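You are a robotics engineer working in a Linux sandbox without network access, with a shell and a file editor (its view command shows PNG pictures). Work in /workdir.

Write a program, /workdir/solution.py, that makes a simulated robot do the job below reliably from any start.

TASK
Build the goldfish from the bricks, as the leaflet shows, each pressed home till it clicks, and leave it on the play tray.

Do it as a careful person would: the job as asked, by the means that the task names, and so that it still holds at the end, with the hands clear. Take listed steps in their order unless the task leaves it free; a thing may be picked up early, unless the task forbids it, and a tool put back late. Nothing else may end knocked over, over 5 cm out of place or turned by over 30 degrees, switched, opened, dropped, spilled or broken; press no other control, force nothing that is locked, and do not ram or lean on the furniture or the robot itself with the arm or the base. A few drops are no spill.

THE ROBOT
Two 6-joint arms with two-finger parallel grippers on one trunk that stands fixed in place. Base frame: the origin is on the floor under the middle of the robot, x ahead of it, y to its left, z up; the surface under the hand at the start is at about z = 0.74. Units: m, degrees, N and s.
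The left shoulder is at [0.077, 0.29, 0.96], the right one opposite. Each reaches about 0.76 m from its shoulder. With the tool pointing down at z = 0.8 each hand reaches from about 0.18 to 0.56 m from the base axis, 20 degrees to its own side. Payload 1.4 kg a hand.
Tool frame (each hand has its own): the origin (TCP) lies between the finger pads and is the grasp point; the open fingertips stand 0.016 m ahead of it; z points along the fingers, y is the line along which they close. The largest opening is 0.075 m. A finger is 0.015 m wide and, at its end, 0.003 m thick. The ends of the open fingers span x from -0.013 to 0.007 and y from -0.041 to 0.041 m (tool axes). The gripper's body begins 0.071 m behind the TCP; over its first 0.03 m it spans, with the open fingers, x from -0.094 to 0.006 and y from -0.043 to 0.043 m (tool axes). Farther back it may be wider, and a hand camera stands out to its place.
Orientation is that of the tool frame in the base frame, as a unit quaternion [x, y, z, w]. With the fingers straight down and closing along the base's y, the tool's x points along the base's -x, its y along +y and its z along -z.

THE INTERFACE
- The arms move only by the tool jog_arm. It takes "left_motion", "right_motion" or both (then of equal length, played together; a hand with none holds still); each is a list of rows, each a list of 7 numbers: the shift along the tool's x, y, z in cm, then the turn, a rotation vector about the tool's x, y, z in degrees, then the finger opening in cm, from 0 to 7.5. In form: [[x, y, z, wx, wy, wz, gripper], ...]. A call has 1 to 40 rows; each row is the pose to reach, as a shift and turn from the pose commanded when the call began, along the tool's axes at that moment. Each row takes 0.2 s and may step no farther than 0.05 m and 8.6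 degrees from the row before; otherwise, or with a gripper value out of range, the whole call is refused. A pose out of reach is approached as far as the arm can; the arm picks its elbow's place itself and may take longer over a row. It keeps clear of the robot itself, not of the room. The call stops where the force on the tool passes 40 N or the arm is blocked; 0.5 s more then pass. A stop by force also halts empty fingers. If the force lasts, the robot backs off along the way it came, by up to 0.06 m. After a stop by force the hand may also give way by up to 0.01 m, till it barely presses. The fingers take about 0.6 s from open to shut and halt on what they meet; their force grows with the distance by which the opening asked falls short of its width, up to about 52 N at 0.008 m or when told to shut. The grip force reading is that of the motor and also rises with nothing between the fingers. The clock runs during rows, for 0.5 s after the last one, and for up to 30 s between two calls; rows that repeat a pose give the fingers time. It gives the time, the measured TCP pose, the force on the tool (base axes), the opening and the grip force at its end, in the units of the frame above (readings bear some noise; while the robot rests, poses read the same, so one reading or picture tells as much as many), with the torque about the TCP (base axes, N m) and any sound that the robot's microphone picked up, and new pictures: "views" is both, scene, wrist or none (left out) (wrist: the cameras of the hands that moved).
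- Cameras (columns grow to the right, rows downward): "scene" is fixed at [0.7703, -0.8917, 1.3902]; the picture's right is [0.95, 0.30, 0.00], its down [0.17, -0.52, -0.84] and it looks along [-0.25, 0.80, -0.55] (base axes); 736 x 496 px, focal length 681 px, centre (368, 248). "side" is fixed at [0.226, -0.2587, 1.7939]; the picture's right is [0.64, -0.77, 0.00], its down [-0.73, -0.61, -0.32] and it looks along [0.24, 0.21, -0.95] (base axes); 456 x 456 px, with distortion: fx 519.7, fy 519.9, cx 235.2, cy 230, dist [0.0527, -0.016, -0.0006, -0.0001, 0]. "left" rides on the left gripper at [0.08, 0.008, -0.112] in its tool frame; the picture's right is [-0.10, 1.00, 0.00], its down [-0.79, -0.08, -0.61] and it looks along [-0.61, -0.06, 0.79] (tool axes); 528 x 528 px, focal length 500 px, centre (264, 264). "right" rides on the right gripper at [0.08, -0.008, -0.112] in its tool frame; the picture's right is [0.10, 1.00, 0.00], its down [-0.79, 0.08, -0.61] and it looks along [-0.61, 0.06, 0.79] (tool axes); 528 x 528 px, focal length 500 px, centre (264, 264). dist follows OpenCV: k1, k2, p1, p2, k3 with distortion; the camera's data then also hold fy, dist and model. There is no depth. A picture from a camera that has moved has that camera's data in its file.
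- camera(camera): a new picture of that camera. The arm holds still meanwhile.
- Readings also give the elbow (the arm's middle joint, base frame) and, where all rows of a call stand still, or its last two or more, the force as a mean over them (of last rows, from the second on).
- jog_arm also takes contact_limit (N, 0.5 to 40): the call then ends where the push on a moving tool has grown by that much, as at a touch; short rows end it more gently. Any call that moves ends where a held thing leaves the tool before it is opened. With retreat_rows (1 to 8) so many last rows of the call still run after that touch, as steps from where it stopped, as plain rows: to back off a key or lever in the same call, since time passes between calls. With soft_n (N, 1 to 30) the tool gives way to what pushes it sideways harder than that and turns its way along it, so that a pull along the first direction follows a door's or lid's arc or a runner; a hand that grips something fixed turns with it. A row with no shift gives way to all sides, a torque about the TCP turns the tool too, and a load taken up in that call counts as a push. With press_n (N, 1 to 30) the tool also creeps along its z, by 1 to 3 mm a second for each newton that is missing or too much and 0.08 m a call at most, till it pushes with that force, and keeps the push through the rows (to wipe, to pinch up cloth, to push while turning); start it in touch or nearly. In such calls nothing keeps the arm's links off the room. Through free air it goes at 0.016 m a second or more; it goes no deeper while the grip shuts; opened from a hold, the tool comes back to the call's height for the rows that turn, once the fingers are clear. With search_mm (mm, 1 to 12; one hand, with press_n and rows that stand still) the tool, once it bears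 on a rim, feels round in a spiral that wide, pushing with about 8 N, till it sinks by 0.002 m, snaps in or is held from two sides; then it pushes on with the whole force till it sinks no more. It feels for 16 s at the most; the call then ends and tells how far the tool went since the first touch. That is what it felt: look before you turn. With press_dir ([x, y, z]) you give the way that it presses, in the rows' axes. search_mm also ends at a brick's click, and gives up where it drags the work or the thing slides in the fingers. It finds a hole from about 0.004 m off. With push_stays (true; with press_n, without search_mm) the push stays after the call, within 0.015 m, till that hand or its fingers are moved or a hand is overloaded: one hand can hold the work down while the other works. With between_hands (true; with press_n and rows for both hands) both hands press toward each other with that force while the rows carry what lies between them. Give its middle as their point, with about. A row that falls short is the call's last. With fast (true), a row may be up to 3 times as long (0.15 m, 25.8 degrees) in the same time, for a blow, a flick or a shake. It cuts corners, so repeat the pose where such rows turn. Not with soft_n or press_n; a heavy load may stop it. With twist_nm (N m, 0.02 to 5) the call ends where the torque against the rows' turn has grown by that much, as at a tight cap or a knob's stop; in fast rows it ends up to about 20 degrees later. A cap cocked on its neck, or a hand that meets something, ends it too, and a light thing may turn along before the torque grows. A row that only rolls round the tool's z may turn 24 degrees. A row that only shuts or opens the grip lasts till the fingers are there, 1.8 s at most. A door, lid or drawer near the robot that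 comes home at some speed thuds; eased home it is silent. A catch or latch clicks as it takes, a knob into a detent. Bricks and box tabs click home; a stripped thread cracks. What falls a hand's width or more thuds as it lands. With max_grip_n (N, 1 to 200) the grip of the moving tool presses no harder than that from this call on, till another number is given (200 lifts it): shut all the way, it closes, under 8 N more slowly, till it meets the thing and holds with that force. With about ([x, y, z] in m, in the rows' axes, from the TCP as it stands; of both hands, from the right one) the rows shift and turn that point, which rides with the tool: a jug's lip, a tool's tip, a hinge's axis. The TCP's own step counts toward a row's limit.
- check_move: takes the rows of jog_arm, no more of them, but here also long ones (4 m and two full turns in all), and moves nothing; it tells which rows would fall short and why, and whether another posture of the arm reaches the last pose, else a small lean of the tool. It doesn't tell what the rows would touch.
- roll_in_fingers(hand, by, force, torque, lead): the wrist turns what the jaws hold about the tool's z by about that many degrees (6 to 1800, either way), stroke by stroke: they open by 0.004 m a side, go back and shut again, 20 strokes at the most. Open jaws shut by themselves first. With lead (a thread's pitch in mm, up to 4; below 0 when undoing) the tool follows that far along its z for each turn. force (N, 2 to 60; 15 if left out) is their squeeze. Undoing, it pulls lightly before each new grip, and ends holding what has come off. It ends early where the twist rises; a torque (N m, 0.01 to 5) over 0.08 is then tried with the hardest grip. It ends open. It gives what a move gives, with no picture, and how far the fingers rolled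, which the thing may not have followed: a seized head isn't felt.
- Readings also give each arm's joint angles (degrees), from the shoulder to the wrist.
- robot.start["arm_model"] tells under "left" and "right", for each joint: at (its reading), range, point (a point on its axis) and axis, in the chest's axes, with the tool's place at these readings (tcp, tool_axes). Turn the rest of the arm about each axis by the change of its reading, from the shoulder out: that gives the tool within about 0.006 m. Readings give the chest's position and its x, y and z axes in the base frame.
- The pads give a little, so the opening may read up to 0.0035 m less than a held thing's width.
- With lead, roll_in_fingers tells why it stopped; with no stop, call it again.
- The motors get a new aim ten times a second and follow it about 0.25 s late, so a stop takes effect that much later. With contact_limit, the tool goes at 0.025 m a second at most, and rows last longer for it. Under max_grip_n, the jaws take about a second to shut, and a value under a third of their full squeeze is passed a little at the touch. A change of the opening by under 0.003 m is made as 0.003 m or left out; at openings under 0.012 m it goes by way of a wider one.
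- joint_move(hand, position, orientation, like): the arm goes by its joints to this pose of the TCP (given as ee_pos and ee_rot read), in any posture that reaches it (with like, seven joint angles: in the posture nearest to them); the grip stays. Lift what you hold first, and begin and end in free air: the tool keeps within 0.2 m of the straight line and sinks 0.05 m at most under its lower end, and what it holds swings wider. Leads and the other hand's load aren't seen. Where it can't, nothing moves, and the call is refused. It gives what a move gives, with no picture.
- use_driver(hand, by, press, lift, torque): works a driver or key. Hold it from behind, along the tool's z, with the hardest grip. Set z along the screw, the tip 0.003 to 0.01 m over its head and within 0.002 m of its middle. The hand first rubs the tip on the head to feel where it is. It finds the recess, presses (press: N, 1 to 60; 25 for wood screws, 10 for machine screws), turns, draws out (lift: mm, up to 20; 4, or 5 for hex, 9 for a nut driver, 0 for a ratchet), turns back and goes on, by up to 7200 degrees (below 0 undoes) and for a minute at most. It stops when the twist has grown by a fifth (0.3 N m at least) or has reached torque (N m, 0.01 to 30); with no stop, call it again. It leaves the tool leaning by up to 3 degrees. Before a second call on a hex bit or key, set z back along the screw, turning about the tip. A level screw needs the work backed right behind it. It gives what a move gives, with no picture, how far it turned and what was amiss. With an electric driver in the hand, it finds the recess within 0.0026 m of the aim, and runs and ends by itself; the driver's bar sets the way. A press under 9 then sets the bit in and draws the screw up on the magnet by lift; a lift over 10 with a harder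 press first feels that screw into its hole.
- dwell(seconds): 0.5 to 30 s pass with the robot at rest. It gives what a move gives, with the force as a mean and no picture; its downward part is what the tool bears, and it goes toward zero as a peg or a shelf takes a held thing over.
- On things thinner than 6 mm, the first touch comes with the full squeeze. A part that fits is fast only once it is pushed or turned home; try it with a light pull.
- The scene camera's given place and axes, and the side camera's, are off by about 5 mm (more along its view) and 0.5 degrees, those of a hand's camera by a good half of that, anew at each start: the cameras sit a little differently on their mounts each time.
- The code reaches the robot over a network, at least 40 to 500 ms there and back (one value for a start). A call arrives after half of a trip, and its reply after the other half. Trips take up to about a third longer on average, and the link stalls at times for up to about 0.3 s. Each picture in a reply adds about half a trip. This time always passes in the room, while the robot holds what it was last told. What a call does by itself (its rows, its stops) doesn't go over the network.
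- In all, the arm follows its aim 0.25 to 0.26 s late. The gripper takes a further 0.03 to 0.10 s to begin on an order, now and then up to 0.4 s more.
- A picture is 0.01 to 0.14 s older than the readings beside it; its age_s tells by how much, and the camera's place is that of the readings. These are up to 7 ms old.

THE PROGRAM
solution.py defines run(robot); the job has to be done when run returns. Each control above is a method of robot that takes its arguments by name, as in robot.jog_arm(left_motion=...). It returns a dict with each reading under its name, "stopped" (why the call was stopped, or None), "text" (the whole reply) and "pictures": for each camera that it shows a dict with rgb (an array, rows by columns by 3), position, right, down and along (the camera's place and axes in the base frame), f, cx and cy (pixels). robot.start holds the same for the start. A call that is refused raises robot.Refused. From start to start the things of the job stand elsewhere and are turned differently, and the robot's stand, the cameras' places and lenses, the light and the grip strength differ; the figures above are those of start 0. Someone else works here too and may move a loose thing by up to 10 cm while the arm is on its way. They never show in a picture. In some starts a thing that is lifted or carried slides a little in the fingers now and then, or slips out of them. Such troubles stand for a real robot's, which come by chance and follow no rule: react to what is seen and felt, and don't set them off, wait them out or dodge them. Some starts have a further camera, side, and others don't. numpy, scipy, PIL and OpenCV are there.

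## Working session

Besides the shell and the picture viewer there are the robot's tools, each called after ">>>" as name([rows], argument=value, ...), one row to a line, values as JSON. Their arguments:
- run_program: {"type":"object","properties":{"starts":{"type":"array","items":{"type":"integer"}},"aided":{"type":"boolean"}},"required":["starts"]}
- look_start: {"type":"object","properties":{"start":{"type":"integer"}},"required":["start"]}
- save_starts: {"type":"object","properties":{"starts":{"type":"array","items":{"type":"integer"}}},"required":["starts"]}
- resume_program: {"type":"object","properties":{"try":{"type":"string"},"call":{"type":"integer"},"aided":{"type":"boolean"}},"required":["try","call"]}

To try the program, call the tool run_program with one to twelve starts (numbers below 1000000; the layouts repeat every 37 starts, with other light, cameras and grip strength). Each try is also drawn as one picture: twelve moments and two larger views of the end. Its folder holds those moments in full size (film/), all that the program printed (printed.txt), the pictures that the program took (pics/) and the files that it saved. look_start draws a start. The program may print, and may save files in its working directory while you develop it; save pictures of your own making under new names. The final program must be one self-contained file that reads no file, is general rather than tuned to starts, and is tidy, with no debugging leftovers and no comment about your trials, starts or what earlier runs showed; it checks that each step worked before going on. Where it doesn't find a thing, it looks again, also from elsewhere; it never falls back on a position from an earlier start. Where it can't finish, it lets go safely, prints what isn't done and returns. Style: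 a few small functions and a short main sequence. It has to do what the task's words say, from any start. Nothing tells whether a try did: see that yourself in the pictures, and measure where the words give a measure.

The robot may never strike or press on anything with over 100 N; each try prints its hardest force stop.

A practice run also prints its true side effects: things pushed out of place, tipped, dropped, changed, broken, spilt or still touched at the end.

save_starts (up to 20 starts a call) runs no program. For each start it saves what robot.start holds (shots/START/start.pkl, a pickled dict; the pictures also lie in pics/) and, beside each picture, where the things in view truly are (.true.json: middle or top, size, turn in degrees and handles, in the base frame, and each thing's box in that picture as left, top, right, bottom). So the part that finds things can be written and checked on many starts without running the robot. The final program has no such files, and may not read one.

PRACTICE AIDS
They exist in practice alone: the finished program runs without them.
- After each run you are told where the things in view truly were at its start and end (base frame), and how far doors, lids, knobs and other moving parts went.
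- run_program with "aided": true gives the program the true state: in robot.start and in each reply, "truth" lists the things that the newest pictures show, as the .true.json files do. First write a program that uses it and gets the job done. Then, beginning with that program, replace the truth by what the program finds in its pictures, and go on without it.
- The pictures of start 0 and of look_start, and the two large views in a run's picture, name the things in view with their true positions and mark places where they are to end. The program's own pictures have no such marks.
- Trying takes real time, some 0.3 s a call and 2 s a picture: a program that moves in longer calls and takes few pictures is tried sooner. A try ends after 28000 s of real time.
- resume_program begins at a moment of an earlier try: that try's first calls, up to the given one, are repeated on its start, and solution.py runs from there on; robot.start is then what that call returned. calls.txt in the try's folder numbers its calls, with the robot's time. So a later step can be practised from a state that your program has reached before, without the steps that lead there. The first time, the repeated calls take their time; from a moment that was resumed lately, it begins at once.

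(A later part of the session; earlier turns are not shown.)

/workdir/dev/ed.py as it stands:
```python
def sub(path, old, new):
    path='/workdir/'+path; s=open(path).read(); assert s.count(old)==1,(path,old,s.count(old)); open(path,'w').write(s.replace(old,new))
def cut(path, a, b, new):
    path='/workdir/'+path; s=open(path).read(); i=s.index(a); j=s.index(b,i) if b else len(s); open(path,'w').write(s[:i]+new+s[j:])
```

>>> run_program(starts=[370,383,373,378,371,375,390,399])

```text
start 370: the program ran to its end; ended at 1149 s after 468 calls; force stops 0; side effects: none; picture: runs/016_start370/film.png
truly, at the start (base frame, m): play tray top [0.532, -0.088, 0.744], turned -89.0 degrees; blue base plate middle [0.465, -0.091, 0.749], turned 92.0 degrees; light blue two-by-three brick middle [0.617, -0.066, 0.756], turned -89.0 degrees; green round brick middle [0.437, -0.229, 0.756], turned -87.0 degrees; white two-by-four building plate middle [0.489, 0.173, 0.749], turned -86.0 degrees; green round plate middle [0.499, -0.231, 0.749], turned 93.0 degrees; orange two-by-four brick middle [0.549, 0.176, 0.756], turned 93.0 degrees; orange two-by-three brick middle [0.561, -0.297, 0.756], turned 94.0 degrees; yellow two-by-four building plate middle [0.499, -0.31, 0.749], turned 92.0 degrees; orange two-by-three building plate middle [0.616, 0.012, 0.749], turned -90.0 degrees; orange two-by-four building plate middle [0.612, 0.174, 0.749], turned -88.0 degrees; orange two-by-two brick middle [0.439, -0.295, 0.756], turned -91.0 degrees; orange two-by-two sloped brick middle [0.557, -0.231, 0.756], turned -90.0 degrees; red two-by-two sloped brick middle [0.493, 0.096, 0.756], turned 89.0 degrees; white one-by-two brick middle [0.418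, 0.191, 0.756], turned -92.0 degrees; black round brick middle [0.419, 0.134, 0.756], turned 93.0 degrees
truly, at the end (base frame, m): play tray top [0.532, -0.088, 0.744], turned -89.0 degrees; blue base plate middle [0.462, -0.1, 0.749], turned 94.0 degrees; light blue two-by-three brick middle [0.462, -0.092, 0.762], turned -86.0 degrees; green round brick middle [0.465, -0.148, 0.762], turned 94.0 degrees; white two-by-four building plate middle [0.462, -0.1, 0.775], turned -87.0 degrees; green round plate middle [0.465, -0.148, 0.775], turned 94.0 degrees; orange two-by-four brick middle [0.464, -0.132, 0.788], turned -86.0 degrees; orange two-by-three brick middle [0.461, -0.076, 0.788], turned 93.0 degrees; yellow two-by-four building plate middle [0.462, -0.1, 0.801], turned -176.0 degrees; orange two-by-three building plate middle [0.46, -0.06, 0.8], turned -86.0 degrees; orange two-by-four building plate middle [0.465, -0.148, 0.8], turned -86.0 degrees; orange two-by-two brick middle [0.462, -0.1, 0.813], turned -86.0 degrees; orange two-by-two sloped brick middle [0.464, -0.132, 0.814], turned -86.0 degrees; red two-by-two sloped brick middle [0.466, -0.164, 0.813], turned 94.0 degrees; white one-by-two brick middle [0.461, -0.076, 0.813], turned -176.0 degrees; black round brick middle [0.468, -0.059, 0.813], turned -54.0 degrees
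Setback: the black 1x1 round brick didn't go onto its studs
Setback: the black 1x1 round brick wasn't gripped squarely
Setback: the fingers didn't get round the brick
real time 2323 in calls 2131 calls 469 pictures 389 clock 1149.4
BUILT 14

start 383: the program ran to its end; ended at 1162 s after 442 calls; force stops 0; side effects: none; picture: runs/016_start383/film.png
truly, at the start (base frame, m): play tray top [0.547, -0.023, 0.744], turned -86.0 degrees; blue base plate middle [0.481, -0.029, 0.749], turned 95.0 degrees; light blue two-by-three brick middle [0.631, 0.004, 0.756], turned -87.0 degrees; green round brick middle [0.459, -0.168, 0.756], turned -85.0 degrees; white two-by-four building plate middle [0.492, 0.236, 0.749], turned -83.0 degrees; green round plate middle [0.521, -0.167, 0.749], turned 96.0 degrees; orange two-by-four brick middle [0.552, 0.241, 0.756], turned 95.0 degrees; orange two-by-three brick middle [0.587, -0.231, 0.756], turned 97.0 degrees; yellow two-by-four building plate middle [0.525, -0.247, 0.749], turned 94.0 degrees; orange two-by-three building plate middle [0.626, 0.081, 0.749], turned -87.0 degrees; orange two-by-four building plate middle [0.614, 0.243, 0.749], turned -85.0 degrees; orange two-by-two brick middle [0.465, -0.234, 0.756], turned -89.0 degrees; orange two-by-two sloped brick middle [0.58, -0.165, 0.756], turned -88.0 degrees; red two-by-two sloped brick middle [0.499, 0.159, 0.756], turned 91.0 degrees; white one-by-two brick middle [0.42, 0.25, 0.756], turned -89.0 degrees; black round brick middle [0.424, 0.193, 0.756], turned 96.0 degrees
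truly, at the end (base frame, m): play tray top [0.548, -0.023, 0.744], turned -86.0 degrees; blue base plate middle [0.485, -0.039, 0.749], turned 92.0 degrees; light blue two-by-three brick middle [0.484, -0.031, 0.762], turned 92.0 degrees; green round brick middle [0.486, -0.087, 0.762], turned 92.0 degrees; white two-by-four building plate middle [0.485, -0.039, 0.775], turned -88.0 degrees; green round plate middle [0.486, -0.087, 0.775], turned -178.0 degrees; orange two-by-four brick middle [0.486, -0.071, 0.788], turned 92.0 degrees; orange two-by-three brick middle [0.484, -0.015, 0.788], turned 92.0 degrees; yellow two-by-four building plate middle [0.485, -0.039, 0.801], turned -178.0 degrees; orange two-by-three building plate middle [0.484, 0.001, 0.8], turned 92.0 degrees; orange two-by-four building plate middle [0.486, -0.087, 0.801], turned -88.0 degrees; orange two-by-two brick middle [0.485, -0.039, 0.813], turned -88.0 degrees; orange two-by-two sloped brick middle [0.486, -0.071, 0.813], turned -88.0 degrees; red two-by-two sloped brick middle [0.487, -0.103, 0.814], turned 92.0 degrees; white one-by-two brick middle [0.484, -0.015, 0.813], turned 2.0 degrees; black round brick middle [0.476, 0.001, 0.813], turned 95.0 degrees
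Setback: the light blue 2x3 brick isn't where it was
Setback: the black 1x1 round brick wasn't gripped squarely
real time 2193 in calls 2018 calls 443 pictures 353 clock 1162.4
BUILT 17

start 373: the program ran to its end; ended at 920 s after 366 calls; force stops 0; side effects: goldfish is still touched; picture: runs/016_start373/film.png
truly, at the start (base frame, m): play tray top [0.448, -0.025, 0.744], turned -102.0 degrees; blue base plate middle [0.382, -0.012, 0.749], turned 79.0 degrees; light blue two-by-three brick middle [0.536, -0.023, 0.756], turned -103.0 degrees; green round brick middle [0.323, -0.139, 0.756], turned -101.0 degrees; white two-by-four building plate middle [0.468, 0.239, 0.749], turned -99.0 degrees; green round plate middle [0.382, -0.156, 0.749], turned 79.0 degrees; orange two-by-four brick middle [0.527, 0.227, 0.756], turned 79.0 degrees; orange two-by-three brick middle [0.427, -0.235, 0.756], turned 81.0 degrees; yellow two-by-four building plate middle [0.363, -0.233, 0.749], turned 78.0 degrees; orange two-by-three building plate middle [0.553, 0.052, 0.749], turned -103.0 degrees; orange two-by-four building plate middle [0.588, 0.211, 0.749], turned -102.0 degrees; orange two-by-two brick middle [0.309, -0.204, 0.756], turned -105.0 degrees; orange two-by-two sloped brick middle [0.439, -0.17, 0.756], turned -104.0 degrees; red two-by-two sloped brick middle [0.454, 0.163, 0.756], turned 75.0 degrees; white one-by-two brick middle [0.404, 0.273, 0.756], turned -105.0 degrees; black round brick middle [0.391, 0.217, 0.756], turned 80.0 degrees
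truly, at the end (base frame, m): play tray top [0.448, -0.025, 0.744], turned -102.0 degrees; blue base plate middle [0.382, -0.016, 0.749], turned 78.0 degrees; light blue two-by-three brick middle [0.38, -0.024, 0.762], turned -102.0 degrees; green round brick middle [0.392, 0.031, 0.762], turned 168.0 degrees; green round plate middle [0.392, 0.031, 0.775], turned -12.0 degrees; orange two-by-four brick middle [0.389, 0.016, 0.788], turned 78.0 degrees; orange two-by-three brick middle [0.377, -0.039, 0.788], turned 78.0 degrees; yellow two-by-four building plate middle [0.382, -0.016, 0.801], turned 168.0 degrees; orange two-by-three building plate middle [0.374, -0.055, 0.8], turned 78.0 degrees; orange two-by-four building plate middle [0.392, 0.031, 0.801], turned -102.0 degrees; orange two-by-two brick middle [0.382, -0.016, 0.813], turned -12.0 degrees; orange two-by-two sloped brick middle [0.439, -0.17, 0.756], turned -104.0 degrees; red two-by-two sloped brick middle [0.396, 0.047, 0.813], turned -102.0 degrees; white one-by-two brick middle [0.377, -0.039, 0.813], turned 167.0 degrees; black round brick middle [0.366, -0.053, 0.813], turned 44.0 degrees; black round brick middle [0.207, 0.475, 0.937], turned -118.0 degrees
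Setback: the base plate isn't where it was
Setback: the fingers didn't get round the brick
Setback: the black 1x1 round brick isn't where it was
Setback: the black 1x1 round brick wasn't gripped squarely
Setback: the black 1x1 round brick wasn't gripped squarely
real time 1929 in calls 1774 calls 367 pictures 298 clock 919.9
BUILT 14

start 378: the program ran to its end; ended at 793 s after 275 calls; force stops 1, the hardest at 40 N; side effects: none; picture: runs/016_start378/film.png
truly, at the start (base frame, m): play tray top [0.486, 0.087, 0.744], turned -83.0 degrees; blue base plate middle [0.42, 0.077, 0.749], turned 99.0 degrees; light blue two-by-three brick middle [0.568, 0.119, 0.756], turned -83.0 degrees; green round brick middle [0.407, -0.063, 0.756], turned -81.0 degrees; white two-by-four building plate middle [0.415, 0.343, 0.749], turned -79.0 degrees; green round plate middle [0.468, -0.058, 0.749], turned 99.0 degrees; orange two-by-four brick middle [0.475, 0.352, 0.756], turned 99.0 degrees; orange two-by-three brick middle [0.538, -0.118, 0.756], turned 100.0 degrees; yellow two-by-four building plate middle [0.477, -0.137, 0.749], turned 98.0 degrees; orange two-by-three building plate middle [0.559, 0.196, 0.749], turned -83.0 degrees; orange two-by-four building plate middle [0.537, 0.357, 0.749], turned -82.0 degrees; orange two-by-two brick middle [0.416, -0.129, 0.756], turned -85.0 degrees; orange two-by-two sloped brick middle [0.526, -0.052, 0.756], turned -84.0 degrees; red two-by-two sloped brick middle [0.427, 0.266, 0.756], turned 95.0 degrees; white one-by-two brick middle [0.343, 0.353, 0.756], turned -86.0 degrees; black round brick middle [0.35, 0.296, 0.756], turned 100.0 degrees
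truly, at the end (base frame, m): play tray top [0.486, 0.087, 0.744], turned -83.0 degrees; blue base plate middle [0.422, 0.076, 0.749], turned 98.0 degrees; light blue two-by-three brick middle [0.423, 0.068, 0.762], turned -82.0 degrees; green round brick middle [0.415, 0.124, 0.762], turned -82.0 degrees; green round plate middle [0.415, 0.124, 0.775], turned 8.0 degrees; orange two-by-four brick middle [0.418, 0.108, 0.788], turned 98.0 degrees; orange two-by-three brick middle [0.425, 0.053, 0.788], turned 98.0 degrees; yellow two-by-four building plate middle [0.422, 0.076, 0.801], turned -172.0 degrees; orange two-by-three building plate middle [0.428, 0.037, 0.8], turned -82.0 degrees; orange two-by-four building plate middle [0.415, 0.124, 0.801], turned 98.0 degrees; orange two-by-two brick middle [0.422, 0.076, 0.813], turned -82.0 degrees; orange two-by-two sloped brick middle [0.527, -0.052, 0.756], turned -84.0 degrees; red two-by-two sloped brick middle [0.413, 0.14, 0.813], turned -82.0 degrees; white one-by-two brick middle [0.425, 0.053, 0.813], turned -172.0 degrees; black round brick middle [0.42, 0.036, 0.813], turned -13.0 degrees; black round brick middle [0.376, 0.283, 0.752], turned 147.0 degrees
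Setback: the left arm was stopped: stopped in row 2 (left hand): the force on the tool passed its limit at 40 N (the readings are from after the stop); the commanded pose is now the measured one
Setback: the black 1x1 round brick wasn't gripped squarely
Setback: no loose black 1x1 round brick is to be seen
real time 1409 in calls 1305 calls 276 pictures 221 clock 793.0
BUILT 14

start 371: the program ran to its end; ended at 1293 s after 503 calls; force stops 0; side effects: goldfish is still touched; picture: runs/016_start371/film.png
truly, at the start (base frame, m): play tray top [0.518, 0.089, 0.744], turned 88.0 degrees; blue base plate middle [0.585, 0.088, 0.749], turned -91.0 degrees; light blue two-by-three brick middle [0.431, 0.072, 0.756], turned 87.0 degrees; green round brick middle [0.62, 0.225, 0.756], turned 89.0 degrees; white two-by-four building plate middle [0.547, -0.174, 0.749], turned 91.0 degrees; green round plate middle [0.559, 0.23, 0.749], turned -90.0 degrees; orange two-by-four brick middle [0.486, -0.173, 0.756], turned -91.0 degrees; orange two-by-three brick middle [0.5, 0.3, 0.756], turned -89.0 degrees; yellow two-by-four building plate middle [0.563, 0.31, 0.749], turned -91.0 degrees; orange two-by-three building plate middle [0.428, -0.006, 0.749], turned 87.0 degrees; orange two-by-four building plate middle [0.424, -0.168, 0.749], turned 89.0 degrees; orange two-by-two brick middle [0.622, 0.291, 0.756], turned 86.0 degrees; orange two-by-two sloped brick middle [0.5, 0.233, 0.756], turned 86.0 degrees; red two-by-two sloped brick middle [0.547, -0.097, 0.756], turned -95.0 degrees; white one-by-two brick middle [0.616, -0.196, 0.756], turned 85.0 degrees; black round brick middle [0.618, -0.139, 0.756], turned -90.0 degrees
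truly, at the end (base frame, m): play tray top [0.518, 0.089, 0.744], turned 88.0 degrees; blue base plate middle [0.499, 0.221, 0.824], turned -58.0 degrees; light blue two-by-three brick middle [0.492, 0.232, 0.832], turned 109.0 degrees; green round brick middle [0.492, 0.232, 0.776], turned 32.0 degrees; white two-by-four building plate middle [0.485, 0.243, 0.824], turned -98.0 degrees; green round plate middle [0.485, 0.243, 0.776], turned 58.0 degrees; orange two-by-four brick middle [0.478, 0.254, 0.792], turned 65.0 degrees; orange two-by-three brick middle [0.478, 0.254, 0.848], turned 61.0 degrees; yellow two-by-four building plate middle [0.471, 0.265, 0.824], turned -148.0 degrees; orange two-by-three building plate middle [0.471, 0.265, 0.864], turned 76.0 degrees; orange two-by-four building plate middle [0.471, 0.265, 0.776], turned -144.0 degrees; orange two-by-two brick middle [0.464, 0.276, 0.824], turned 32.0 degrees; orange two-by-two sloped brick middle [0.465, 0.276, 0.792], turned -153.0 degrees; red two-by-two sloped brick middle [0.465, 0.276, 0.76], turned -109.0 degrees; white one-by-two brick middle [0.464, 0.276, 0.848], turned 32.0 degrees; black round brick middle [0.458, 0.271, 0.863], turned 39.0 degrees
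Setback: the base plate isn't where it was
Setback: the orange 2x3 plate didn't go onto its studs
Setback: the white 1x2 brick isn't where it was
Setback: the black 1x1 round brick wasn't gripped squarely
Setback: the black 1x1 round brick wasn't gripped squarely
Setback: the base plate isn't where it was
real time 2481 in calls 2278 calls 504 pictures 405 clock 1293.1
BUILT 14

start 375: the program ran to its end; ended at 728 s after 228 calls; force stops 0; side effects: goldfish is still touched; picture: runs/016_start375/film.png
truly, at the start (base frame, m): play tray top [0.525, 0.019, 0.744], turned 101.0 degrees; blue base plate middle [0.59, 0.032, 0.749], turned -78.0 degrees; light blue two-by-three brick middle [0.444, -0.018, 0.756], turned 100.0 degrees; green round brick middle [0.595, 0.173, 0.756], turned 102.0 degrees; white two-by-four building plate middle [0.61, -0.232, 0.749], turned 104.0 degrees; green round plate middle [0.534, 0.165, 0.749], turned -77.0 degrees; orange two-by-four brick middle [0.551, -0.245, 0.756], turned -78.0 degrees; orange two-by-three brick middle [0.461, 0.22, 0.756], turned -76.0 degrees; yellow two-by-four building plate middle [0.521, 0.243, 0.749], turned -79.0 degrees; orange two-by-three building plate middle [0.458, -0.094, 0.749], turned 100.0 degrees; orange two-by-four building plate middle [0.489, -0.253, 0.749], turned 101.0 degrees; orange two-by-two brick middle [0.582, 0.238, 0.756], turned 98.0 degrees; orange two-by-two sloped brick middle [0.476, 0.155, 0.756], turned 99.0 degrees; red two-by-two sloped brick middle [0.594, -0.157, 0.756], turned -82.0 degrees; white one-by-two brick middle [0.683, -0.238, 0.756], turned 98.0 degrees; black round brick middle [0.673, -0.182, 0.756], turned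 -77.0 degrees
truly, at the end (base frame, m): play tray top [0.525, 0.019, 0.744], turned 101.0 degrees; blue base plate middle [0.506, 0.038, 0.749], turned -83.0 degrees; light blue two-by-three brick middle [0.444, 0.038, 0.757], turned -83.0 degrees; green round brick middle [0.51, 0.006, 0.762], turned 97.0 degrees; white two-by-four building plate middle [0.61, -0.232, 0.749], turned 104.0 degrees; green round plate middle [0.21, 0.474, 0.947], turned -41.0 degrees; orange two-by-four brick middle [0.551, -0.245, 0.756], turned -78.0 degrees; orange two-by-three brick middle [0.461, 0.22, 0.756], turned -76.0 degrees; yellow two-by-four building plate middle [0.521, 0.243, 0.749], turned -79.0 degrees; orange two-by-three building plate middle [0.458, -0.094, 0.749], turned 100.0 degrees; orange two-by-four building plate middle [0.489, -0.253, 0.749], turned 101.0 degrees; orange two-by-two brick middle [0.582, 0.238, 0.756], turned 98.0 degrees; orange two-by-two sloped brick middle [0.476, 0.155, 0.756], turned 99.0 degrees; red two-by-two sloped brick middle [0.594, -0.157, 0.756], turned -82.0 degrees; white one-by-two brick middle [0.683, -0.238, 0.756], turned 98.0 degrees; black round brick middle [0.673, -0.182, 0.756], turned -77.0 degrees
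Setback: the base plate isn't where it was
Setback: the green 2x2 round plate can't be brought to its seat
Setback: the base plate isn't where it was
Setback: the base plate isn't where it was
real time 1503 in calls 1337 calls 229 pictures 203 clock 727.5
BUILT 2

start 390: the program ran to its end; ended at 1250 s after 448 calls; force stops 0; side effects: none; picture: runs/016_start390/film.png
truly, at the start (base frame, m): play tray top [0.52, -0.093, 0.744], turned -110.0 degrees; blue base plate middle [0.457, -0.072, 0.749], turned 72.0 degrees; light blue two-by-three brick middle [0.608, -0.102, 0.756], turned -110.0 degrees; green round brick middle [0.381, -0.191, 0.756], turned -108.0 degrees; white two-by-four building plate middle [0.573, 0.167, 0.749], turned -106.0 degrees; green round plate middle [0.438, -0.214, 0.749], turned 72.0 degrees; orange two-by-four brick middle [0.63, 0.148, 0.756], turned 72.0 degrees; orange two-by-three brick middle [0.473, -0.299, 0.756], turned 73.0 degrees; yellow two-by-four building plate middle [0.41, -0.289, 0.749], turned 71.0 degrees; orange two-by-three building plate middle [0.634, -0.029, 0.749], turned -110.0 degrees; orange two-by-four building plate middle [0.688, 0.124, 0.749], turned -109.0 degrees; orange two-by-two brick middle [0.36, -0.253, 0.756], turned -112.0 degrees; orange two-by-two sloped brick middle [0.493, -0.235, 0.756], turned -111.0 degrees; red two-by-two sloped brick middle [0.549, 0.094, 0.756], turned 68.0 degrees; white one-by-two brick middle [0.513, 0.209, 0.756], turned -113.0 degrees; black round brick middle [0.494, 0.155, 0.756], turned 73.0 degrees
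truly, at the end (base frame, m): play tray top [0.521, -0.093, 0.744], turned -110.0 degrees; blue base plate middle [0.459, -0.06, 0.749], turned 73.0 degrees; light blue two-by-three brick middle [0.461, -0.052, 0.762], turned 73.0 degrees; green round brick middle [0.445, -0.106, 0.762], turned -17.0 degrees; white two-by-four building plate middle [0.459, -0.06, 0.775], turned -107.0 degrees; green round plate middle [0.445, -0.106, 0.775], turned 73.0 degrees; orange two-by-four brick middle [0.449, -0.091, 0.788], turned 73.0 degrees; orange two-by-three brick middle [0.466, -0.037, 0.788], turned 73.0 degrees; yellow two-by-four building plate middle [0.459, -0.06, 0.801], turned 163.0 degrees; orange two-by-three building plate middle [0.47, -0.022, 0.8], turned -107.0 degrees; orange two-by-four building plate middle [0.445, -0.106, 0.801], turned -107.0 degrees; orange two-by-two brick middle [0.459, -0.06, 0.813], turned -107.0 degrees; orange two-by-two sloped brick middle [0.449, -0.091, 0.813], turned -107.0 degrees; red two-by-two sloped brick middle [0.44, -0.121, 0.813], turned 73.0 degrees; white one-by-two brick middle [0.466, -0.037, 0.813], turned 163.0 degrees; black round brick middle [0.478, -0.024, 0.813], turned 57.0 degrees
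Setback: the orange 2x4 brick isn't where it was
Setback: the orange 2x3 plate isn't where it was
real time 2399 in calls 2214 calls 449 pictures 357 clock 1249.4
BUILT 17

start 399: the program ran to its end; ended at 484 s after 174 calls; force stops 0; side effects: none; picture: runs/016_start399/film.png
truly, at the start (base frame, m): play tray top [0.525, 0.013, 0.744], turned -93.0 degrees; blue base plate middle [0.458, 0.015, 0.749], turned 88.0 degrees; light blue two-by-three brick middle [0.612, 0.029, 0.756], turned -94.0 degrees; green round brick middle [0.42, -0.12, 0.756], turned -92.0 degrees; white two-by-four building plate middle [0.501, 0.277, 0.749], turned -90.0 degrees; green round plate middle [0.481, -0.127, 0.749], turned 89.0 degrees; orange two-by-four brick middle [0.562, 0.275, 0.756], turned 88.0 degrees; orange two-by-three brick middle [0.538, -0.198, 0.756], turned 90.0 degrees; yellow two-by-four building plate middle [0.475, -0.206, 0.749], turned 87.0 degrees; orange two-by-three building plate middle [0.616, 0.107, 0.749], turned -94.0 degrees; orange two-by-four building plate middle [0.624, 0.269, 0.749], turned -92.0 degrees; orange two-by-two brick middle [0.417, -0.186, 0.756], turned -96.0 degrees; orange two-by-two sloped brick middle [0.539, -0.131, 0.756], turned -95.0 degrees; red two-by-two sloped brick middle [0.5, 0.2, 0.756], turned 84.0 degrees; white one-by-two brick middle [0.433, 0.3, 0.756], turned -96.0 degrees; black round brick middle [0.429, 0.243, 0.756], turned 89.0 degrees
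truly, at the end (base frame, m): play tray top [0.525, 0.013, 0.744], turned -93.0 degrees; blue base plate middle [0.454, 0.013, 0.749], turned 87.0 degrees; light blue two-by-three brick middle [0.454, 0.021, 0.762], turned 87.0 degrees; green round brick middle [0.451, -0.035, 0.762], turned 87.0 degrees; white two-by-four building plate middle [0.454, 0.013, 0.775], turned -93.0 degrees; green round plate middle [0.451, -0.035, 0.775], turned 87.0 degrees; orange two-by-four brick middle [0.452, -0.019, 0.788], turned -93.0 degrees; orange two-by-three brick middle [0.455, 0.037, 0.788], turned 87.0 degrees; yellow two-by-four building plate middle [0.454, 0.013, 0.801], turned 178.0 degrees; orange two-by-three building plate middle [0.616, 0.107, 0.749], turned -94.0 degrees; orange two-by-four building plate middle [0.624, 0.269, 0.749], turned -92.0 degrees; orange two-by-two brick middle [0.417, -0.187, 0.756], turned -96.0 degrees; orange two-by-two sloped brick middle [0.54, -0.131, 0.756], turned -95.0 degrees; red two-by-two sloped brick middle [0.5, 0.2, 0.756], turned 84.0 degrees; white one-by-two brick middle [0.433, 0.3, 0.756], turned -96.0 degrees; black round brick middle [0.429, 0.243, 0.756], turned 89.0 degrees
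Setback: the yellow 2x4 plate didn't go onto its studs
Setback: the orange 2x4 plate can't be brought to its seat
Setback: the orange 2x4 plate can't be brought to its seat
Setback: the orange 2x4 plate can't be brought to its seat
real time 832 in calls 756 calls 175 pictures 138 clock 483.9
BUILT 7
```

```bash
cd /workdir && cat > dev/sumr.py <<'E'
import sys,glob,re
for d in sorted(glob.glob(f'/workdir/runs/{sys.argv[1]}*')):
    L=open(d+'/trace.txt').read().split('\n'); out=[]; att=0; c0=None; tr=[]
    for l in L:
        w=l.split()
        if len(w)<2: continue
        if w[1]=='STEP' and c0 is None: c0=int(w[0])
        if w[1]=='attempt': att+=1
        if w[1]=='TROUBLE': tr.append(f'{w[0]}:'+' '.join(w[3:])[:70])
        if w[1]=='DONE': out.append(f'{w[2]}@{c0}:{int(w[0])-c0}'+'*'*(att-1)); att=0; c0=None
    print(d.split('/')[-1],' '.join(out)); print('    ',' | '.join(tr))
E
python dev/sumr.py 016; du -sh runs; df -h . | tail -1
```

```text
016_start370 1@16:15 2@31:24 3@55:15 4@70:18 5@88:29 6@117:19 7@136:22* 8@158:55*** 9@213:30 10@243:17 11@260:21 12@281:28 13@309:26* 14@335:34*
     446:add_brick the black 1x1 round brick didn't go onto its studs | 456:take the black 1x1 round brick wasn't gripped squarely | 467:straddle the fingers didn't get round the brick
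016_start371 1@26:15 2@41:13 3@54:15 4@69:28 5@97:25 6@122:19* 7@141:19 8@160:35* 9@195:111******** 10@306:17 11@323:13 12@336:46* 13@382:39 14@421:35
     201:see_model the base plate isn't where it was | 274:add_brick the orange 2x3 plate didn't go onto its studs | 393:see_brick the white 1x2 brick isn't where it was | 473:take the black 1x1 round brick wasn't gripped squarely | 481:take the black 1x1 round brick wasn't gripped squarely | 502:see_model the base plate isn't where it was
016_start373 1@18:18 2@36:41** 3@77:21 4@98:17 5@115:15 6@130:16 7@146:14 8@160:36 9@196:22 10@218:15 11@233:23 12@256:21 13@277:52*** 14@329:20
     58:see_model the base plate isn't where it was | 168:straddle the fingers didn't get round the brick | 350:see_brick the black 1x1 round brick isn't where it was | 357:take the black 1x1 round brick wasn't gripped squarely | 365:take the black 1x1 round brick wasn't gripped squarely
016_start375 1@28:18 2@46:156***********
     115:see_model the base plate isn't where it was | 202:fetch the green 2x2 round plate can't be brought to its seat | 209:see_model the base plate isn't where it was | 227:see_model the base plate isn't where it was
016_start378 1@14:15 2@29:18 3@47:15 4@62:16 5@78:17 6@95:18 7@113:18 8@131:15 9@146:17 10@163:13 11@176:21* 12@197:19 13@216:14 14@230:13
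     248:play the left arm was stopped: stopped in row 2 (left hand): the force | 257:take the black 1x1 round brick wasn't gripped squarely | 274:fetch no loose black 1x1 round brick is to be seen
016_start383 1@19:29* 2@48:37 3@85:14 4@99:16 5@115:19 6@134:31 7@165:25* 8@190:23 9@213:28 10@241:16 11@257:17 12@274:29 13@303:25 14@328:33* 15@361:23 16@384:38* 17@422:19
     49:see_brick the light blue 2x3 brick isn't where it was | 365:take the black 1x1 round brick wasn't gripped squarely
016_start390 1@16:18 2@34:25 3@59:14 4@73:26 5@99:23 6@122:17 7@139:48***** 8@187:30 9@217:34 10@251:18 11@269:15 12@284:42* 13@326:18 14@344:31* 15@375:19* 16@394:28 17@422:25
     101:see_brick the orange 2x4 brick isn't where it was | 226:see_brick the orange 2x3 plate isn't where it was
016_start399 1@13:12 2@25:23 3@48:13 4@61:15 5@76:15 6@91:17 7@108:59*******
     148:add_brick the yellow 2x4 plate didn't go onto its studs | 167:fetch the orange 2x4 plate can't be brought to its seat | 170:fetch the orange 2x4 plate can't be brought to its seat | 173:fetch the orange 2x4 plate can't be brought to its seat
1.4G	runs
/dev/vda        252G  3.1G   79G   4% /
```

View /workdir/runs/016_start390/film.png

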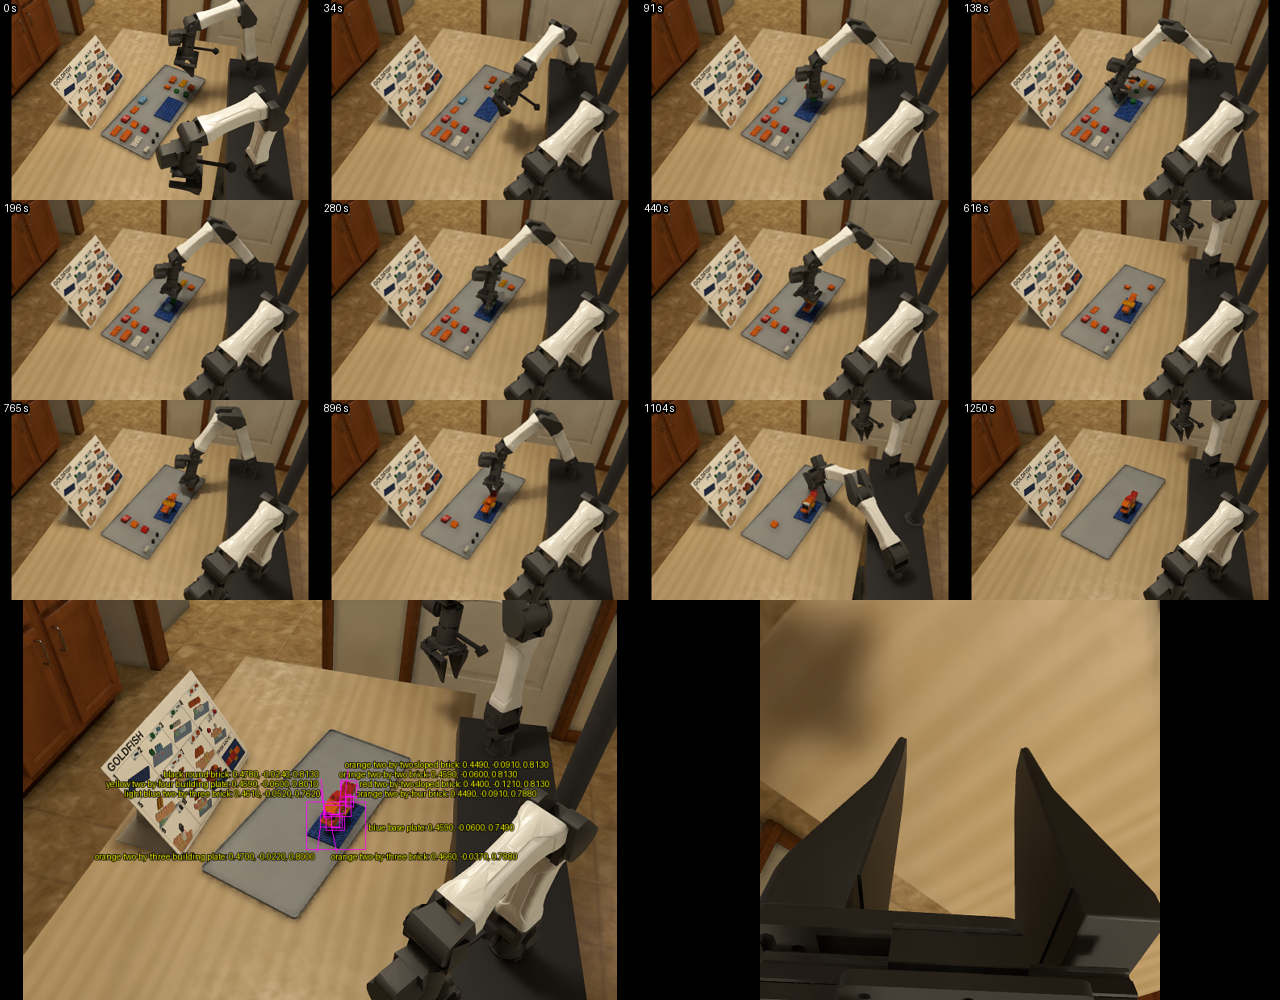

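```bash
cd /workdir && cat > dev/tr.sh <<'E'
#!/bin/sh
awk -v a=$2 -v b=$3 '$1+0>=a && $1+0<=b' /workdir/runs/$1/trace.txt | sed 's/  */ /g; s/\[ /[/g' | cut -c1-150
E
chmod +x dev/tr.sh; dev/tr.sh 016_start375 18 100; echo; dev/tr.sh 016_start399 108 167
```

```text
18 noted left 16 of 17 [('white 1x2 brick', 0.65)]
20 noted right 17 of 17 []
24 straddled [0.02 1.1 -0.86 -0.39 0.23 0.13]
28 plate [525.4 32.8 746.1 122.1 0.2]
28 STEP 1 green 2x2 round brick
28 take green 2x2 round brick left yaw -150 tilt 23 tip [0. 0. 9.34] at [601.1 166.3 741.8 101.4 0.4]
29 see green 2x2 round brick [5.45 0.72 2.63 -0.28 -0.35 0.98] 0.61
30 see green 2x2 round brick [0. 1.05 -0.15 0.18 0.13 -0.21] 0.55
31 see green 2x2 round brick [-1.08 0.63 0.33 -0.01 -0.09 -0.25] 0.57
31 straddled [0.51 0.88 -1.58 0.26 0.02 -0.2 ]
33 load [0.56 -1.43 0.52 -0.71 -0.31 0.51] 0.58
33 held [-0.87 -0.71 -1.24 -0.85 -0.45 0.3 ] 0.58 0.0307
34 __init_ [-1.22 1.62 20.39 20.31 -0.18 0.49] d 0.3 m 0.56 0.63 F 0.7
34 attempt aim 0.0 away [0. 0. 0.] side -1 q [-32. 69. 39. 48. 0. -3.]
35 come_ne [11.6 -6.97 5.73 5.51 0.63 0.46] d 0.3 m 0.54 0.62 F -0.1
36 line_up [-0.25 -0.78 3.61 3.1 1.29 3.43] d 0.3 m 0.53 0.63 F 0.5
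37 line_up [-0.73 0.51 4.12 3.47 0.12 3.8 ] d 0.3 m 0.52 0.62 F 1.4
38 line_up [-1.4 0.6 5.96 5.33 0.13 3.64] d 0.3 m 0.52 0.63 F 0.4
39 line_up [-2.45 0.04 4.81 4.26 0.27 3.6 ] d 0.3 m 0.51 0.63 F -1.4
40 line_up [-2.22 0.14 6.23 5.65 0.15 3.58] d 0.3 m 0.51 0.62 F -0.2
41 draw_in [-1.96 0.13 4.07 3.5 0.19 3.67] d 0.3 m 0.51 0.63 F 5.4
42 draw_in [0.24 0.11 2.37 1.79 0.42 3.78] d -0.48 m 0.51 0.63 F 0.9
43 ['heard: click']
43 press_h [0.41 0.19 -0.27 -0.36 0.14 0.45] d -0.48 m 0.5 0.62 F 19.4
46 DONE 1 merit 0.61 clock 161.6 real 239
46 STEP 2 light blue 2x3 brick
46 take light blue 2x3 brick left yaw -180 tilt 16 tip [0. 0. 8.65] at [444.8 -21.9 745.6 99.9 0.8]
47 see light blue 2x3 brick [-2.82 0.88 1.3 0.44 0.45 -0.36] 0.57
48 see light blue 2x3 brick [0.35 0.27 -1.28 -0.2 0.07 0.3 ] 0.56
49 see light blue 2x3 brick [0.36 0.37 0.12 0.05 -0.12 0.06] 0.55
49 straddled [0.64 -0.41 0.12 0.69 0.79 -0.2 ]
51 load [0.18 -0.46 0.74 0.06 -0.18 -0.03] 0.57
51 held [-0.62 -0.13 0.6 -0.58 0.52 -0.05] 0.57 0.0307
52 __init_ [15.23 -9.44 22.09 21.83 -0.23 0.12] d 0.3 m 0.59 0.65 F 0.1
52 attempt aim 0.0 away [0. 0. 0.] side -1 q [-28. 59. 58. 49. -8. 30.]
53 find_model [527.1 32.2 745.7 122. 1. ] 0.52
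53 come_ne [-32.21 16.21 4.16 4.51 0.11 0.81] d 0.3 m 0.6 0.52 F 2.8
54 line_up [23.39 -15.87 10.38 7.78 -1.24 7.36] d 0.3 m 0.58 0.65 F 0.4
55 find_model [526.7 31.1 745.5 121.9 0.9] 0.52
55 line_up [-30.53 17. 4.85 5.22 -0.25 0.39] d 0.3 m 0.59 0.52 F 0.5
56 line_up [23.04 -16.27 10.2 7.57 -1.49 7.41] d 0.3 m 0.57 0.65 F 0.4
57 find_model [525.8 33.6 745.8 122. 0.9] 0.54
57 line_up [-25.07 13.54 4.65 4.83 -0.45 0.74] d 0.3 m 0.59 0.54 F 2.9
58 line_up [23.89 -15.63 10.42 8.03 -1.45 6.94] d 0.3 m 0.58 0.65 F 1.6
59 find_model [525.2 32.9 745.4 121.9 0.9] 0.52
59 line_up [-30.97 16.45 4.1 4.44 -0.43 0.52] d 0.3 m 0.59 0.52 F 0.5
60 line_up [23.64 -15.12 9.47 7.03 -1.7 7.03] d 0.3 m 0.58 0.65 F 0.3
61 find_model [523.7 35.4 745.5 121.8 0.9] 0.54
61 line_up [-25.43 14.42 4.98 5.36 -0.16 0.21] d 0.3 m 0.59 0.54 F 0.3
62 line_up [23.84 -16.3 10.51 8.15 -1.41 6.73] d 0.3 m 0.58 0.65 F 0.1
63 back_of [22.54 -16.32 10.54 8.16 -1.39 6.54] d 0.3 m 0.57 0.65 F -0.8
63 attempt aim 0.0 away [0. 0. 0.] side -1 q [-27. 55. 69. 37. -13. 31.]
64 find_model [525.2 36.5 745.4 122.1 0.9] 0.52
64 come_ne [-31.06 15.87 5.46 5.86 -0.06 0.47] d 0.3 m 0.59 0.52 F 0.6
65 line_up [20.66 -16.38 9.01 6.67 -1.37 6.94] d 0.3 m 0.57 0.65 F -0.4
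66 find_model [524.6 38.1 745.8 122. 1. ] 0.55
66 line_up [-23.84 12.75 4.94 4.85 -0.36 1.48] d 0.3 m 0.59 0.55 F 0.2
67 line_up [22.11 -15.25 9.73 7.47 -1.53 6.83] d 0.3 m 0.57 0.65 F 0.2
68 find_model [524.1 37. 745.6 121.9 0.9] 0.52
68 line_up [-29.79 15.61 4.32 4.66 -0.15 0.85] d 0.3 m 0.59 0.52 F 0.6
69 line_up [48.23 -32.2 10.83 8.03 -1.58 7.09] d 0.3 m 0.58 0.64 F 0.7
70 find_model [534.2 82.9 744.9 -148. 0.6] 0.34
70 line_up [-47.18 25.34 6.09 5.01 -1.31 5.05] d 0.3 m 0.6 0.55 F 1.2
71 line_up [20.83 -15.47 9.42 7.15 -0.68 6.82] d 0.3 m 0.58 0.65 F 0.6
72 find_model [524. 36.9 745.5 121.9 0.7] 0.52
72 line_up [-30.94 16.08 4.68 4.83 0.62 1.7 ] d 0.3 m 0.59 0.52 F -0.1
73 line_up [22.61 -15.3 10.47 8.02 -0.63 7.24] d 0.3 m 0.57 0.65 F 0.6
74 back_of [20.3 -15.26 10.68 8.34 -0.62 6.74] d 0.3 m 0.57 0.65 F -2.0
74 attempt aim 0.0 away [0. 0. 0.] side -1 q [-27. 53. 73. 34. -12. 30.]
75 find_model [524.8 38.2 744.9 122.1 0.8] 0.55
75 come_ne [-28.84 15.59 11.42 11.71 -0.25 0.42] d 0.3 m 0.58 0.55 F 1.4
76 line_up [24.65 -14.94 15.68 13.02 -1.45 7.59] d 0.3 m 0.56 0.64 F 0.0
77 find_model [524.3 37.1 745. 122.1 0.8] 0.54
77 line_up [-30.1 16.93 9.27 9.64 -0.33 0.19] d 0.3 m 0.59 0.54 F -0.3
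78 line_up [23.93 -14.93 14.2 11.52 -1.55 7.67] d 0.3 m 0.57 0.65 F -0.8
79 find_model [525.1 36.5 746.1 122. 1. ] 0.53
79 line_up [-30.75 16.27 7.86 8.32 -0.17 0.35] d 0.3 m 0.58 0.53 F -1.8
80 line_up [23.09 -15.66 12.36 9.67 -1.48 7.92] d 0.3 m 0.56 0.65 F -1.1
81 find_model [523.9 36. 745. 121.9 0.8] 0.53
81 line_up [-30.91 16.77 6.81 7.09 -0.48 0.45] d 0.3 m 0.58 0.53 F 0.7
82 line_up [23.17 -16.32 12.33 9.59 -1.9 8.07] d 0.3 m 0.55 0.64 F 0.1
83 find_model [524.9 35.8 745.4 121.9 0.9] 0.53
83 line_up [-31.03 16.26 6.16 6.44 -0.23 0.58] d 0.3 m 0.57 0.53 F -0.5
84 line_up [23.45 -16.11 11.69 8.91 -1.53 8.12] d 0.3 m 0.56 0.65 F -0.9
85 back_of [23.03 -16.08 13.57 10.79 -1.52 7.93] d 0.3 m 0.55 0.65 F -1.1
85 attempt aim 0.4 away [0. 0. 0.] side -1 q [-27. 54. 71. 35. -14. 32.]
86 find_model [524. 34.4 745.2 121.8 0.9] 0.55
86 come_ne [-28.71 17.57 11.58 11.94 0.21 0.44] d 0.3 m 0.57 0.55 F 0.6
87 line_up [20.6 -15.66 13.94 11.43 -1.03 7.21] d 0.3 m 0.56 0.65 F -1.1
88 find_model [525.2 35.9 745.6 122. 0.9] 0.54
88 line_up [-30.52 16.7 9.07 9.49 -0.35 0.25] d 0.3 m 0.58 0.54 F -0.4
89 line_up [24.29 -14.7 14.28 11.65 -1.65 7.88] d 0.3 m 0.56 0.64 F -0.1
90 find_model [525. 34.4 745.7 121.8 1. ] 0.52
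90 line_up [-31.13 17.07 8.69 9.17 -0.24 0.26] d 0.3 m 0.58 0.52 F -1.1
91 line_up [23.63 -16.3 12.95 10.13 -1.63 8.14] d 0.3 m 0.56 0.66 F -0.1
92 find_model [525. 34.7 745.5 121.9 0.9] 0.52
92 line_up [-30.16 17.1 5.37 5.64 -0.24 0.74] d 0.3 m 0.58 0.52 F 0.7
93 line_up [23.96 -14.75 10.74 7.95 -1.56 8.15] d 0.3 m 0.56 0.65 F 0.0
94 find_model [525.4 35.2 745.6 121.9 0.9] 0.53
94 line_up [-28.31 16.25 4.57 4.64 -0.31 1.37] d 0.3 m 0.58 0.53 F 0.7
95 line_up [15.38 -9.86 10.59 7.94 -1.71 8.28] d 0.3 m 0.56 0.62 F 0.4
96 back_of [14.43 -9.87 12.3 9.69 -1.65 7.99] d 0.3 m 0.55 0.63 F -0.1
96 attempt aim -0.4 away [0. 0. 0.] side -1 q [-27. 53. 72. 34. -14. 32.]
97 find_model [528.7 24.7 745.3 121.9 0.9] 0.55
97 come_ne [-28.69 16.67 11.43 11.75 0.17 0.54] d 0.3 m 0.58 0.55 F 1.2
98 line_up [51.22 -32.76 16.47 13.37 -1.16 7.65] d 0.3 m 0.56 0.65 F -0.4
99 find_model [528.6 25.8 745.2 121.8 0.8] 0.56
99 line_up [-60.39 31.85 8.38 7.03 -1.28 7.7 ] d 0.3 m 0.58 0.56 F -0.7
100 line_up [21.27 -16.02 11.93 9.32 -1.09 7.45] d 0.3 m 0.57 0.65 F -0.8

108 DONE 6 merit 0.59 clock 318.3 real 505
108 STEP 7 yellow 2x4 plate
108 take yellow 2x4 plate right yaw -90 tilt 16 tip [0. 0. 2.85] at [476.9 -205. 741.4 86.1 0.7]
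109 see yellow 2x4 plate [-2.89 -0.28 0.69 -0.63 0.79 0.35] 0.62
110 see yellow 2x4 plate [0.48 0.38 0.42 0.59 -0.07 0.23] 0.58
110 straddled [0.51 -0.14 -1. -0.09 -0.17 0.15]
112 load [0.14 -0.29 0.07 0.48 0.15 -0.19] 0.55
112 held [-0.01 -0.92 -1.07 0.66 0.16 -0.05] 0.55 0.0626
113 __init_ [0.61 -1.85 21.16 21.07 -0.35 0.59] d 0.3 m 0.54 0.58 F -0.9
113 attempt aim 0.0 away [0. 0. 0.] side -1 q [37. 54. 58. 56. 15. -48.]
114 come_ne [-2.95 0.19 11.75 11.68 -0.07 0.25] d 0.3 m 0.54 0.62 F 1.5
115 draw_in [6.06 12.47 3.5 3.36 0. 0.44] d 0.3 m 0.53 0.61 F 4.5
116 back_of [-5.12 -0.42 11.94 11.74 0.01 0.87] d -0.65 m 0.53 0.61 F -0.8
116 attempt aim 0.0 away [0. 0. 0.] side -1 q [37. 55. 59. 56. 15. -48.]
117 come_ne [-3.52 -0.39 8.17 8.07 0.02 0.38] d -0.65 m 0.53 0.62 F 0.6
118 line_up [-3.33 -0.13 8.66 8.58 0.05 0.34] d -0.65 m 0.53 0.62 F -0.1
119 draw_in [-0.78 -0.02 4. 3.98 0.07 0.07] d -0.65 m 0.53 0.6 F 5.4
120 draw_in [9.62 12.18 4.04 3.96 0.09 0.22] d -0.65 m 0.53 0.6 F 3.7
121 back_of [-1.52 -0.13 12.1 11.96 0.08 0.69] d -0.71 m 0.53 0.6 F -0.1
121 attempt aim 0.0 away [0. 0. 0.] side -1 q [37. 55. 57. 57. 15. -48.]
122 come_ne [4.24 12.11 4.47 4.19 0.09 1.01] d -0.71 m 0.53 0.61 F 2.7
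123 line_up [-13.18 -12.3 7.25 6.59 -0.53 4.39] d -0.71 m 0.53 0.59 F -0.2
124 line_up [-3.91 0.22 7.17 7.07 0.11 0.4 ] d -0.71 m 0.53 0.6 F 1.1
125 draw_in [10.35 12.11 3.31 3.28 0.2 0.27] d -0.71 m 0.53 0.6 F 2.7
126 back_of [2.22 -0.94 9.7 9.6 0.28 0.59] d -1.79 m 0.53 0.6 F -1.2
126 attempt aim 0.4 away [0. 0. 0.] side -1 q [37. 56. 57. 56. 15. -48.]
127 come_ne [4.42 11.34 5.71 5.44 -0.04 1.07] d -1.79 m 0.53 0.61 F -0.2
128 line_up [-8.62 -8.93 5.47 5.02 -0.55 2.92] d -1.79 m 0.53 0.61 F 0.3
129 line_up [-2.39 -0.24 8.38 8.33 -0.05 0.19] d -1.79 m 0.53 0.61 F 0.6
130 line_up [-3.19 0.57 7.84 7.73 0.01 0.49] d -1.79 m 0.54 0.62 F -0.5
131 draw_in [8.78 12.84 4.84 4.72 -0.04 0.4 ] d -1.79 m 0.54 0.6 F 7.4
132 back_of [-4.33 1.26 8.61 8.42 -0.04 0.96] d -0.71 m 0.54 0.61 F -0.5
132 attempt aim -0.4 away [0. 0. 0.] side -1 q [37. 54. 61. 55. 15. -48.]
133 come_ne [4.92 11.68 4.88 4.67 -0.24 0.88] d -0.71 m 0.54 0.61 F -0.6
134 line_up [-12.43 -13.13 11.79 11.06 -0.95 4.39] d -0.71 m 0.54 0.59 F 0.9
135 line_up [-2.55 -0.82 12.16 12.1 -0.26 0.33] d -0.71 m 0.54 0.61 F -0.3
136 line_up [-3.26 -0.71 11.58 11.52 -0.26 0.23] d -0.71 m 0.54 0.62 F -0.4
137 draw_in [6.69 11.54 4.13 4.04 -0.32 0.17] d -0.71 m 0.55 0.61 F 5.0
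138 back_of [-5.63 -0.6 11.09 10.92 -0.3 0.76] d -0.64 m 0.55 0.61 F -1.5
138 attempt aim 0.8 away [0. 0. 0.] side -1 q [37. 53. 61. 55. 15. -48.]
139 come_ne [-3.65 0.25 11.22 11.15 0.07 0.31] d -0.64 m 0.55 0.61 F 0.4
140 line_up [-4.39 1.6 11.02 10.87 0.17 0.66] d -0.64 m 0.55 0.61 F -0.2
141 line_up [-4.56 0.87 11.2 11.07 0.06 0.58] d -0.64 m 0.55 0.6 F -0.8
142 draw_in [8.76 13.1 4.17 4.05 0.03 0.57] d -0.64 m 0.55 0.61 F 4.9
143 back_of [-2.56 0.93 11.93 11.71 -0. 1.08] d -0.57 m 0.55 0.6 F -0.6
143 attempt aim -0.8 away [0. 0. 0.] side -1 q [37. 55. 59. 57. 15. -48.]
144 come_ne [-4.14 -0.24 7.94 7.84 -0.06 0.42] d -0.57 m 0.55 0.6 F 0.4
145 line_up [-4. -0.55 8.96 8.86 -0.1 0.42] d -0.57 m 0.55 0.61 F -0.1
146 line_up [-4.02 -0.67 8.97 8.87 -0.11 0.43] d -0.57 m 0.55 0.61 F 0.6
147 draw_in [9.21 11.47 3.94 3.89 -0.08 0.42] d -0.57 m 0.55 0.6 F 3.3
148 back_of [5.22 11.38 5.82 5.5 -0.06 1.3 ] d -0.73 m 0.54 0.6 F -1.6
148 TROUBLE in add_brick the yellow 2x4 plate didn't go onto its studs
148 RECOVER
150 find_model [452.9 15.8 744.1 87. 0.2] 0.61
150 level right [-2.03 0.77 -0.23] [453.1 15.3 744.2 87. 0. ]
150 put_down [457.7 -111.2 744. 180. 0. ]
151 load [0.04 -0.35 0.11 -1.28 -0.16 0.08] 0.53
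154 see yellow 2x4 plate [-0.47 0.51 0.67 0.59 -0.84 -0.01] 0.54
154 plate [453.1 15.3 744. 87. 0. ]
154 STEP 7 yellow 2x4 plate
154 take yellow 2x4 plate right yaw -90 tilt 9 tip [0. 0. 2.14] at [456.8 -112.3 744. 179.8 0. ]
155 see yellow 2x4 plate [1. 0.42 -1.91 0.68 -0.83 -0.1 ] 0.56
156 see yellow 2x4 plate [-0.63 0.2 0.14 0.1 0.35 -0.27] 0.54
156 straddled [0.99 1.3 -1.45 0.48 -1.15 -0.22]
158 load [2.08 0.31 0.48 -0.48 -0.09 -0.16] 0.57
158 held [-0.03 -1.36 0.04 0.59 -0.34 -0.16] 0.57 0.0626
159 __init_ [1.71 -0.55 20.06 19.92 0.6 0.78] d 0.3 m 0.56 0.61 F 1.5
159 attempt aim 0.0 away [0. 0. 0.] side -1 q [39. 59. 49. 64. 9. -47.]
160 come_ne [-3.14 -0.46 9.5 9.42 0.3 0.32] d 0.3 m 0.55 0.61 F 0.5
161 line_up [-3.34 0.01 8.77 8.68 0.3 0.33] d 0.3 m 0.55 0.61 F -0.8
162 draw_in [-0.63 0.1 3.85 3.82 0.28 0.14] d 0.3 m 0.56 0.61 F 3.8
163 draw_in [0.19 0.25 2.59 2.55 0.26 0.2 ] d 0.3 m 0.57 0.6 F 2.7
164 ['heard: click']
164 press_h [11.05 12.06 -0.45 -0.39 0.28 0.14] d 0.3 m 0.56 0.61 F 19.2
167 DONE 7 merit 0.57 clock 458.5 real 804
167 STEP 8 orange 2x4 plate
167 TROUBLE in fetch the orange 2x4 plate can't be brought to its seat
167 RECOVER
```

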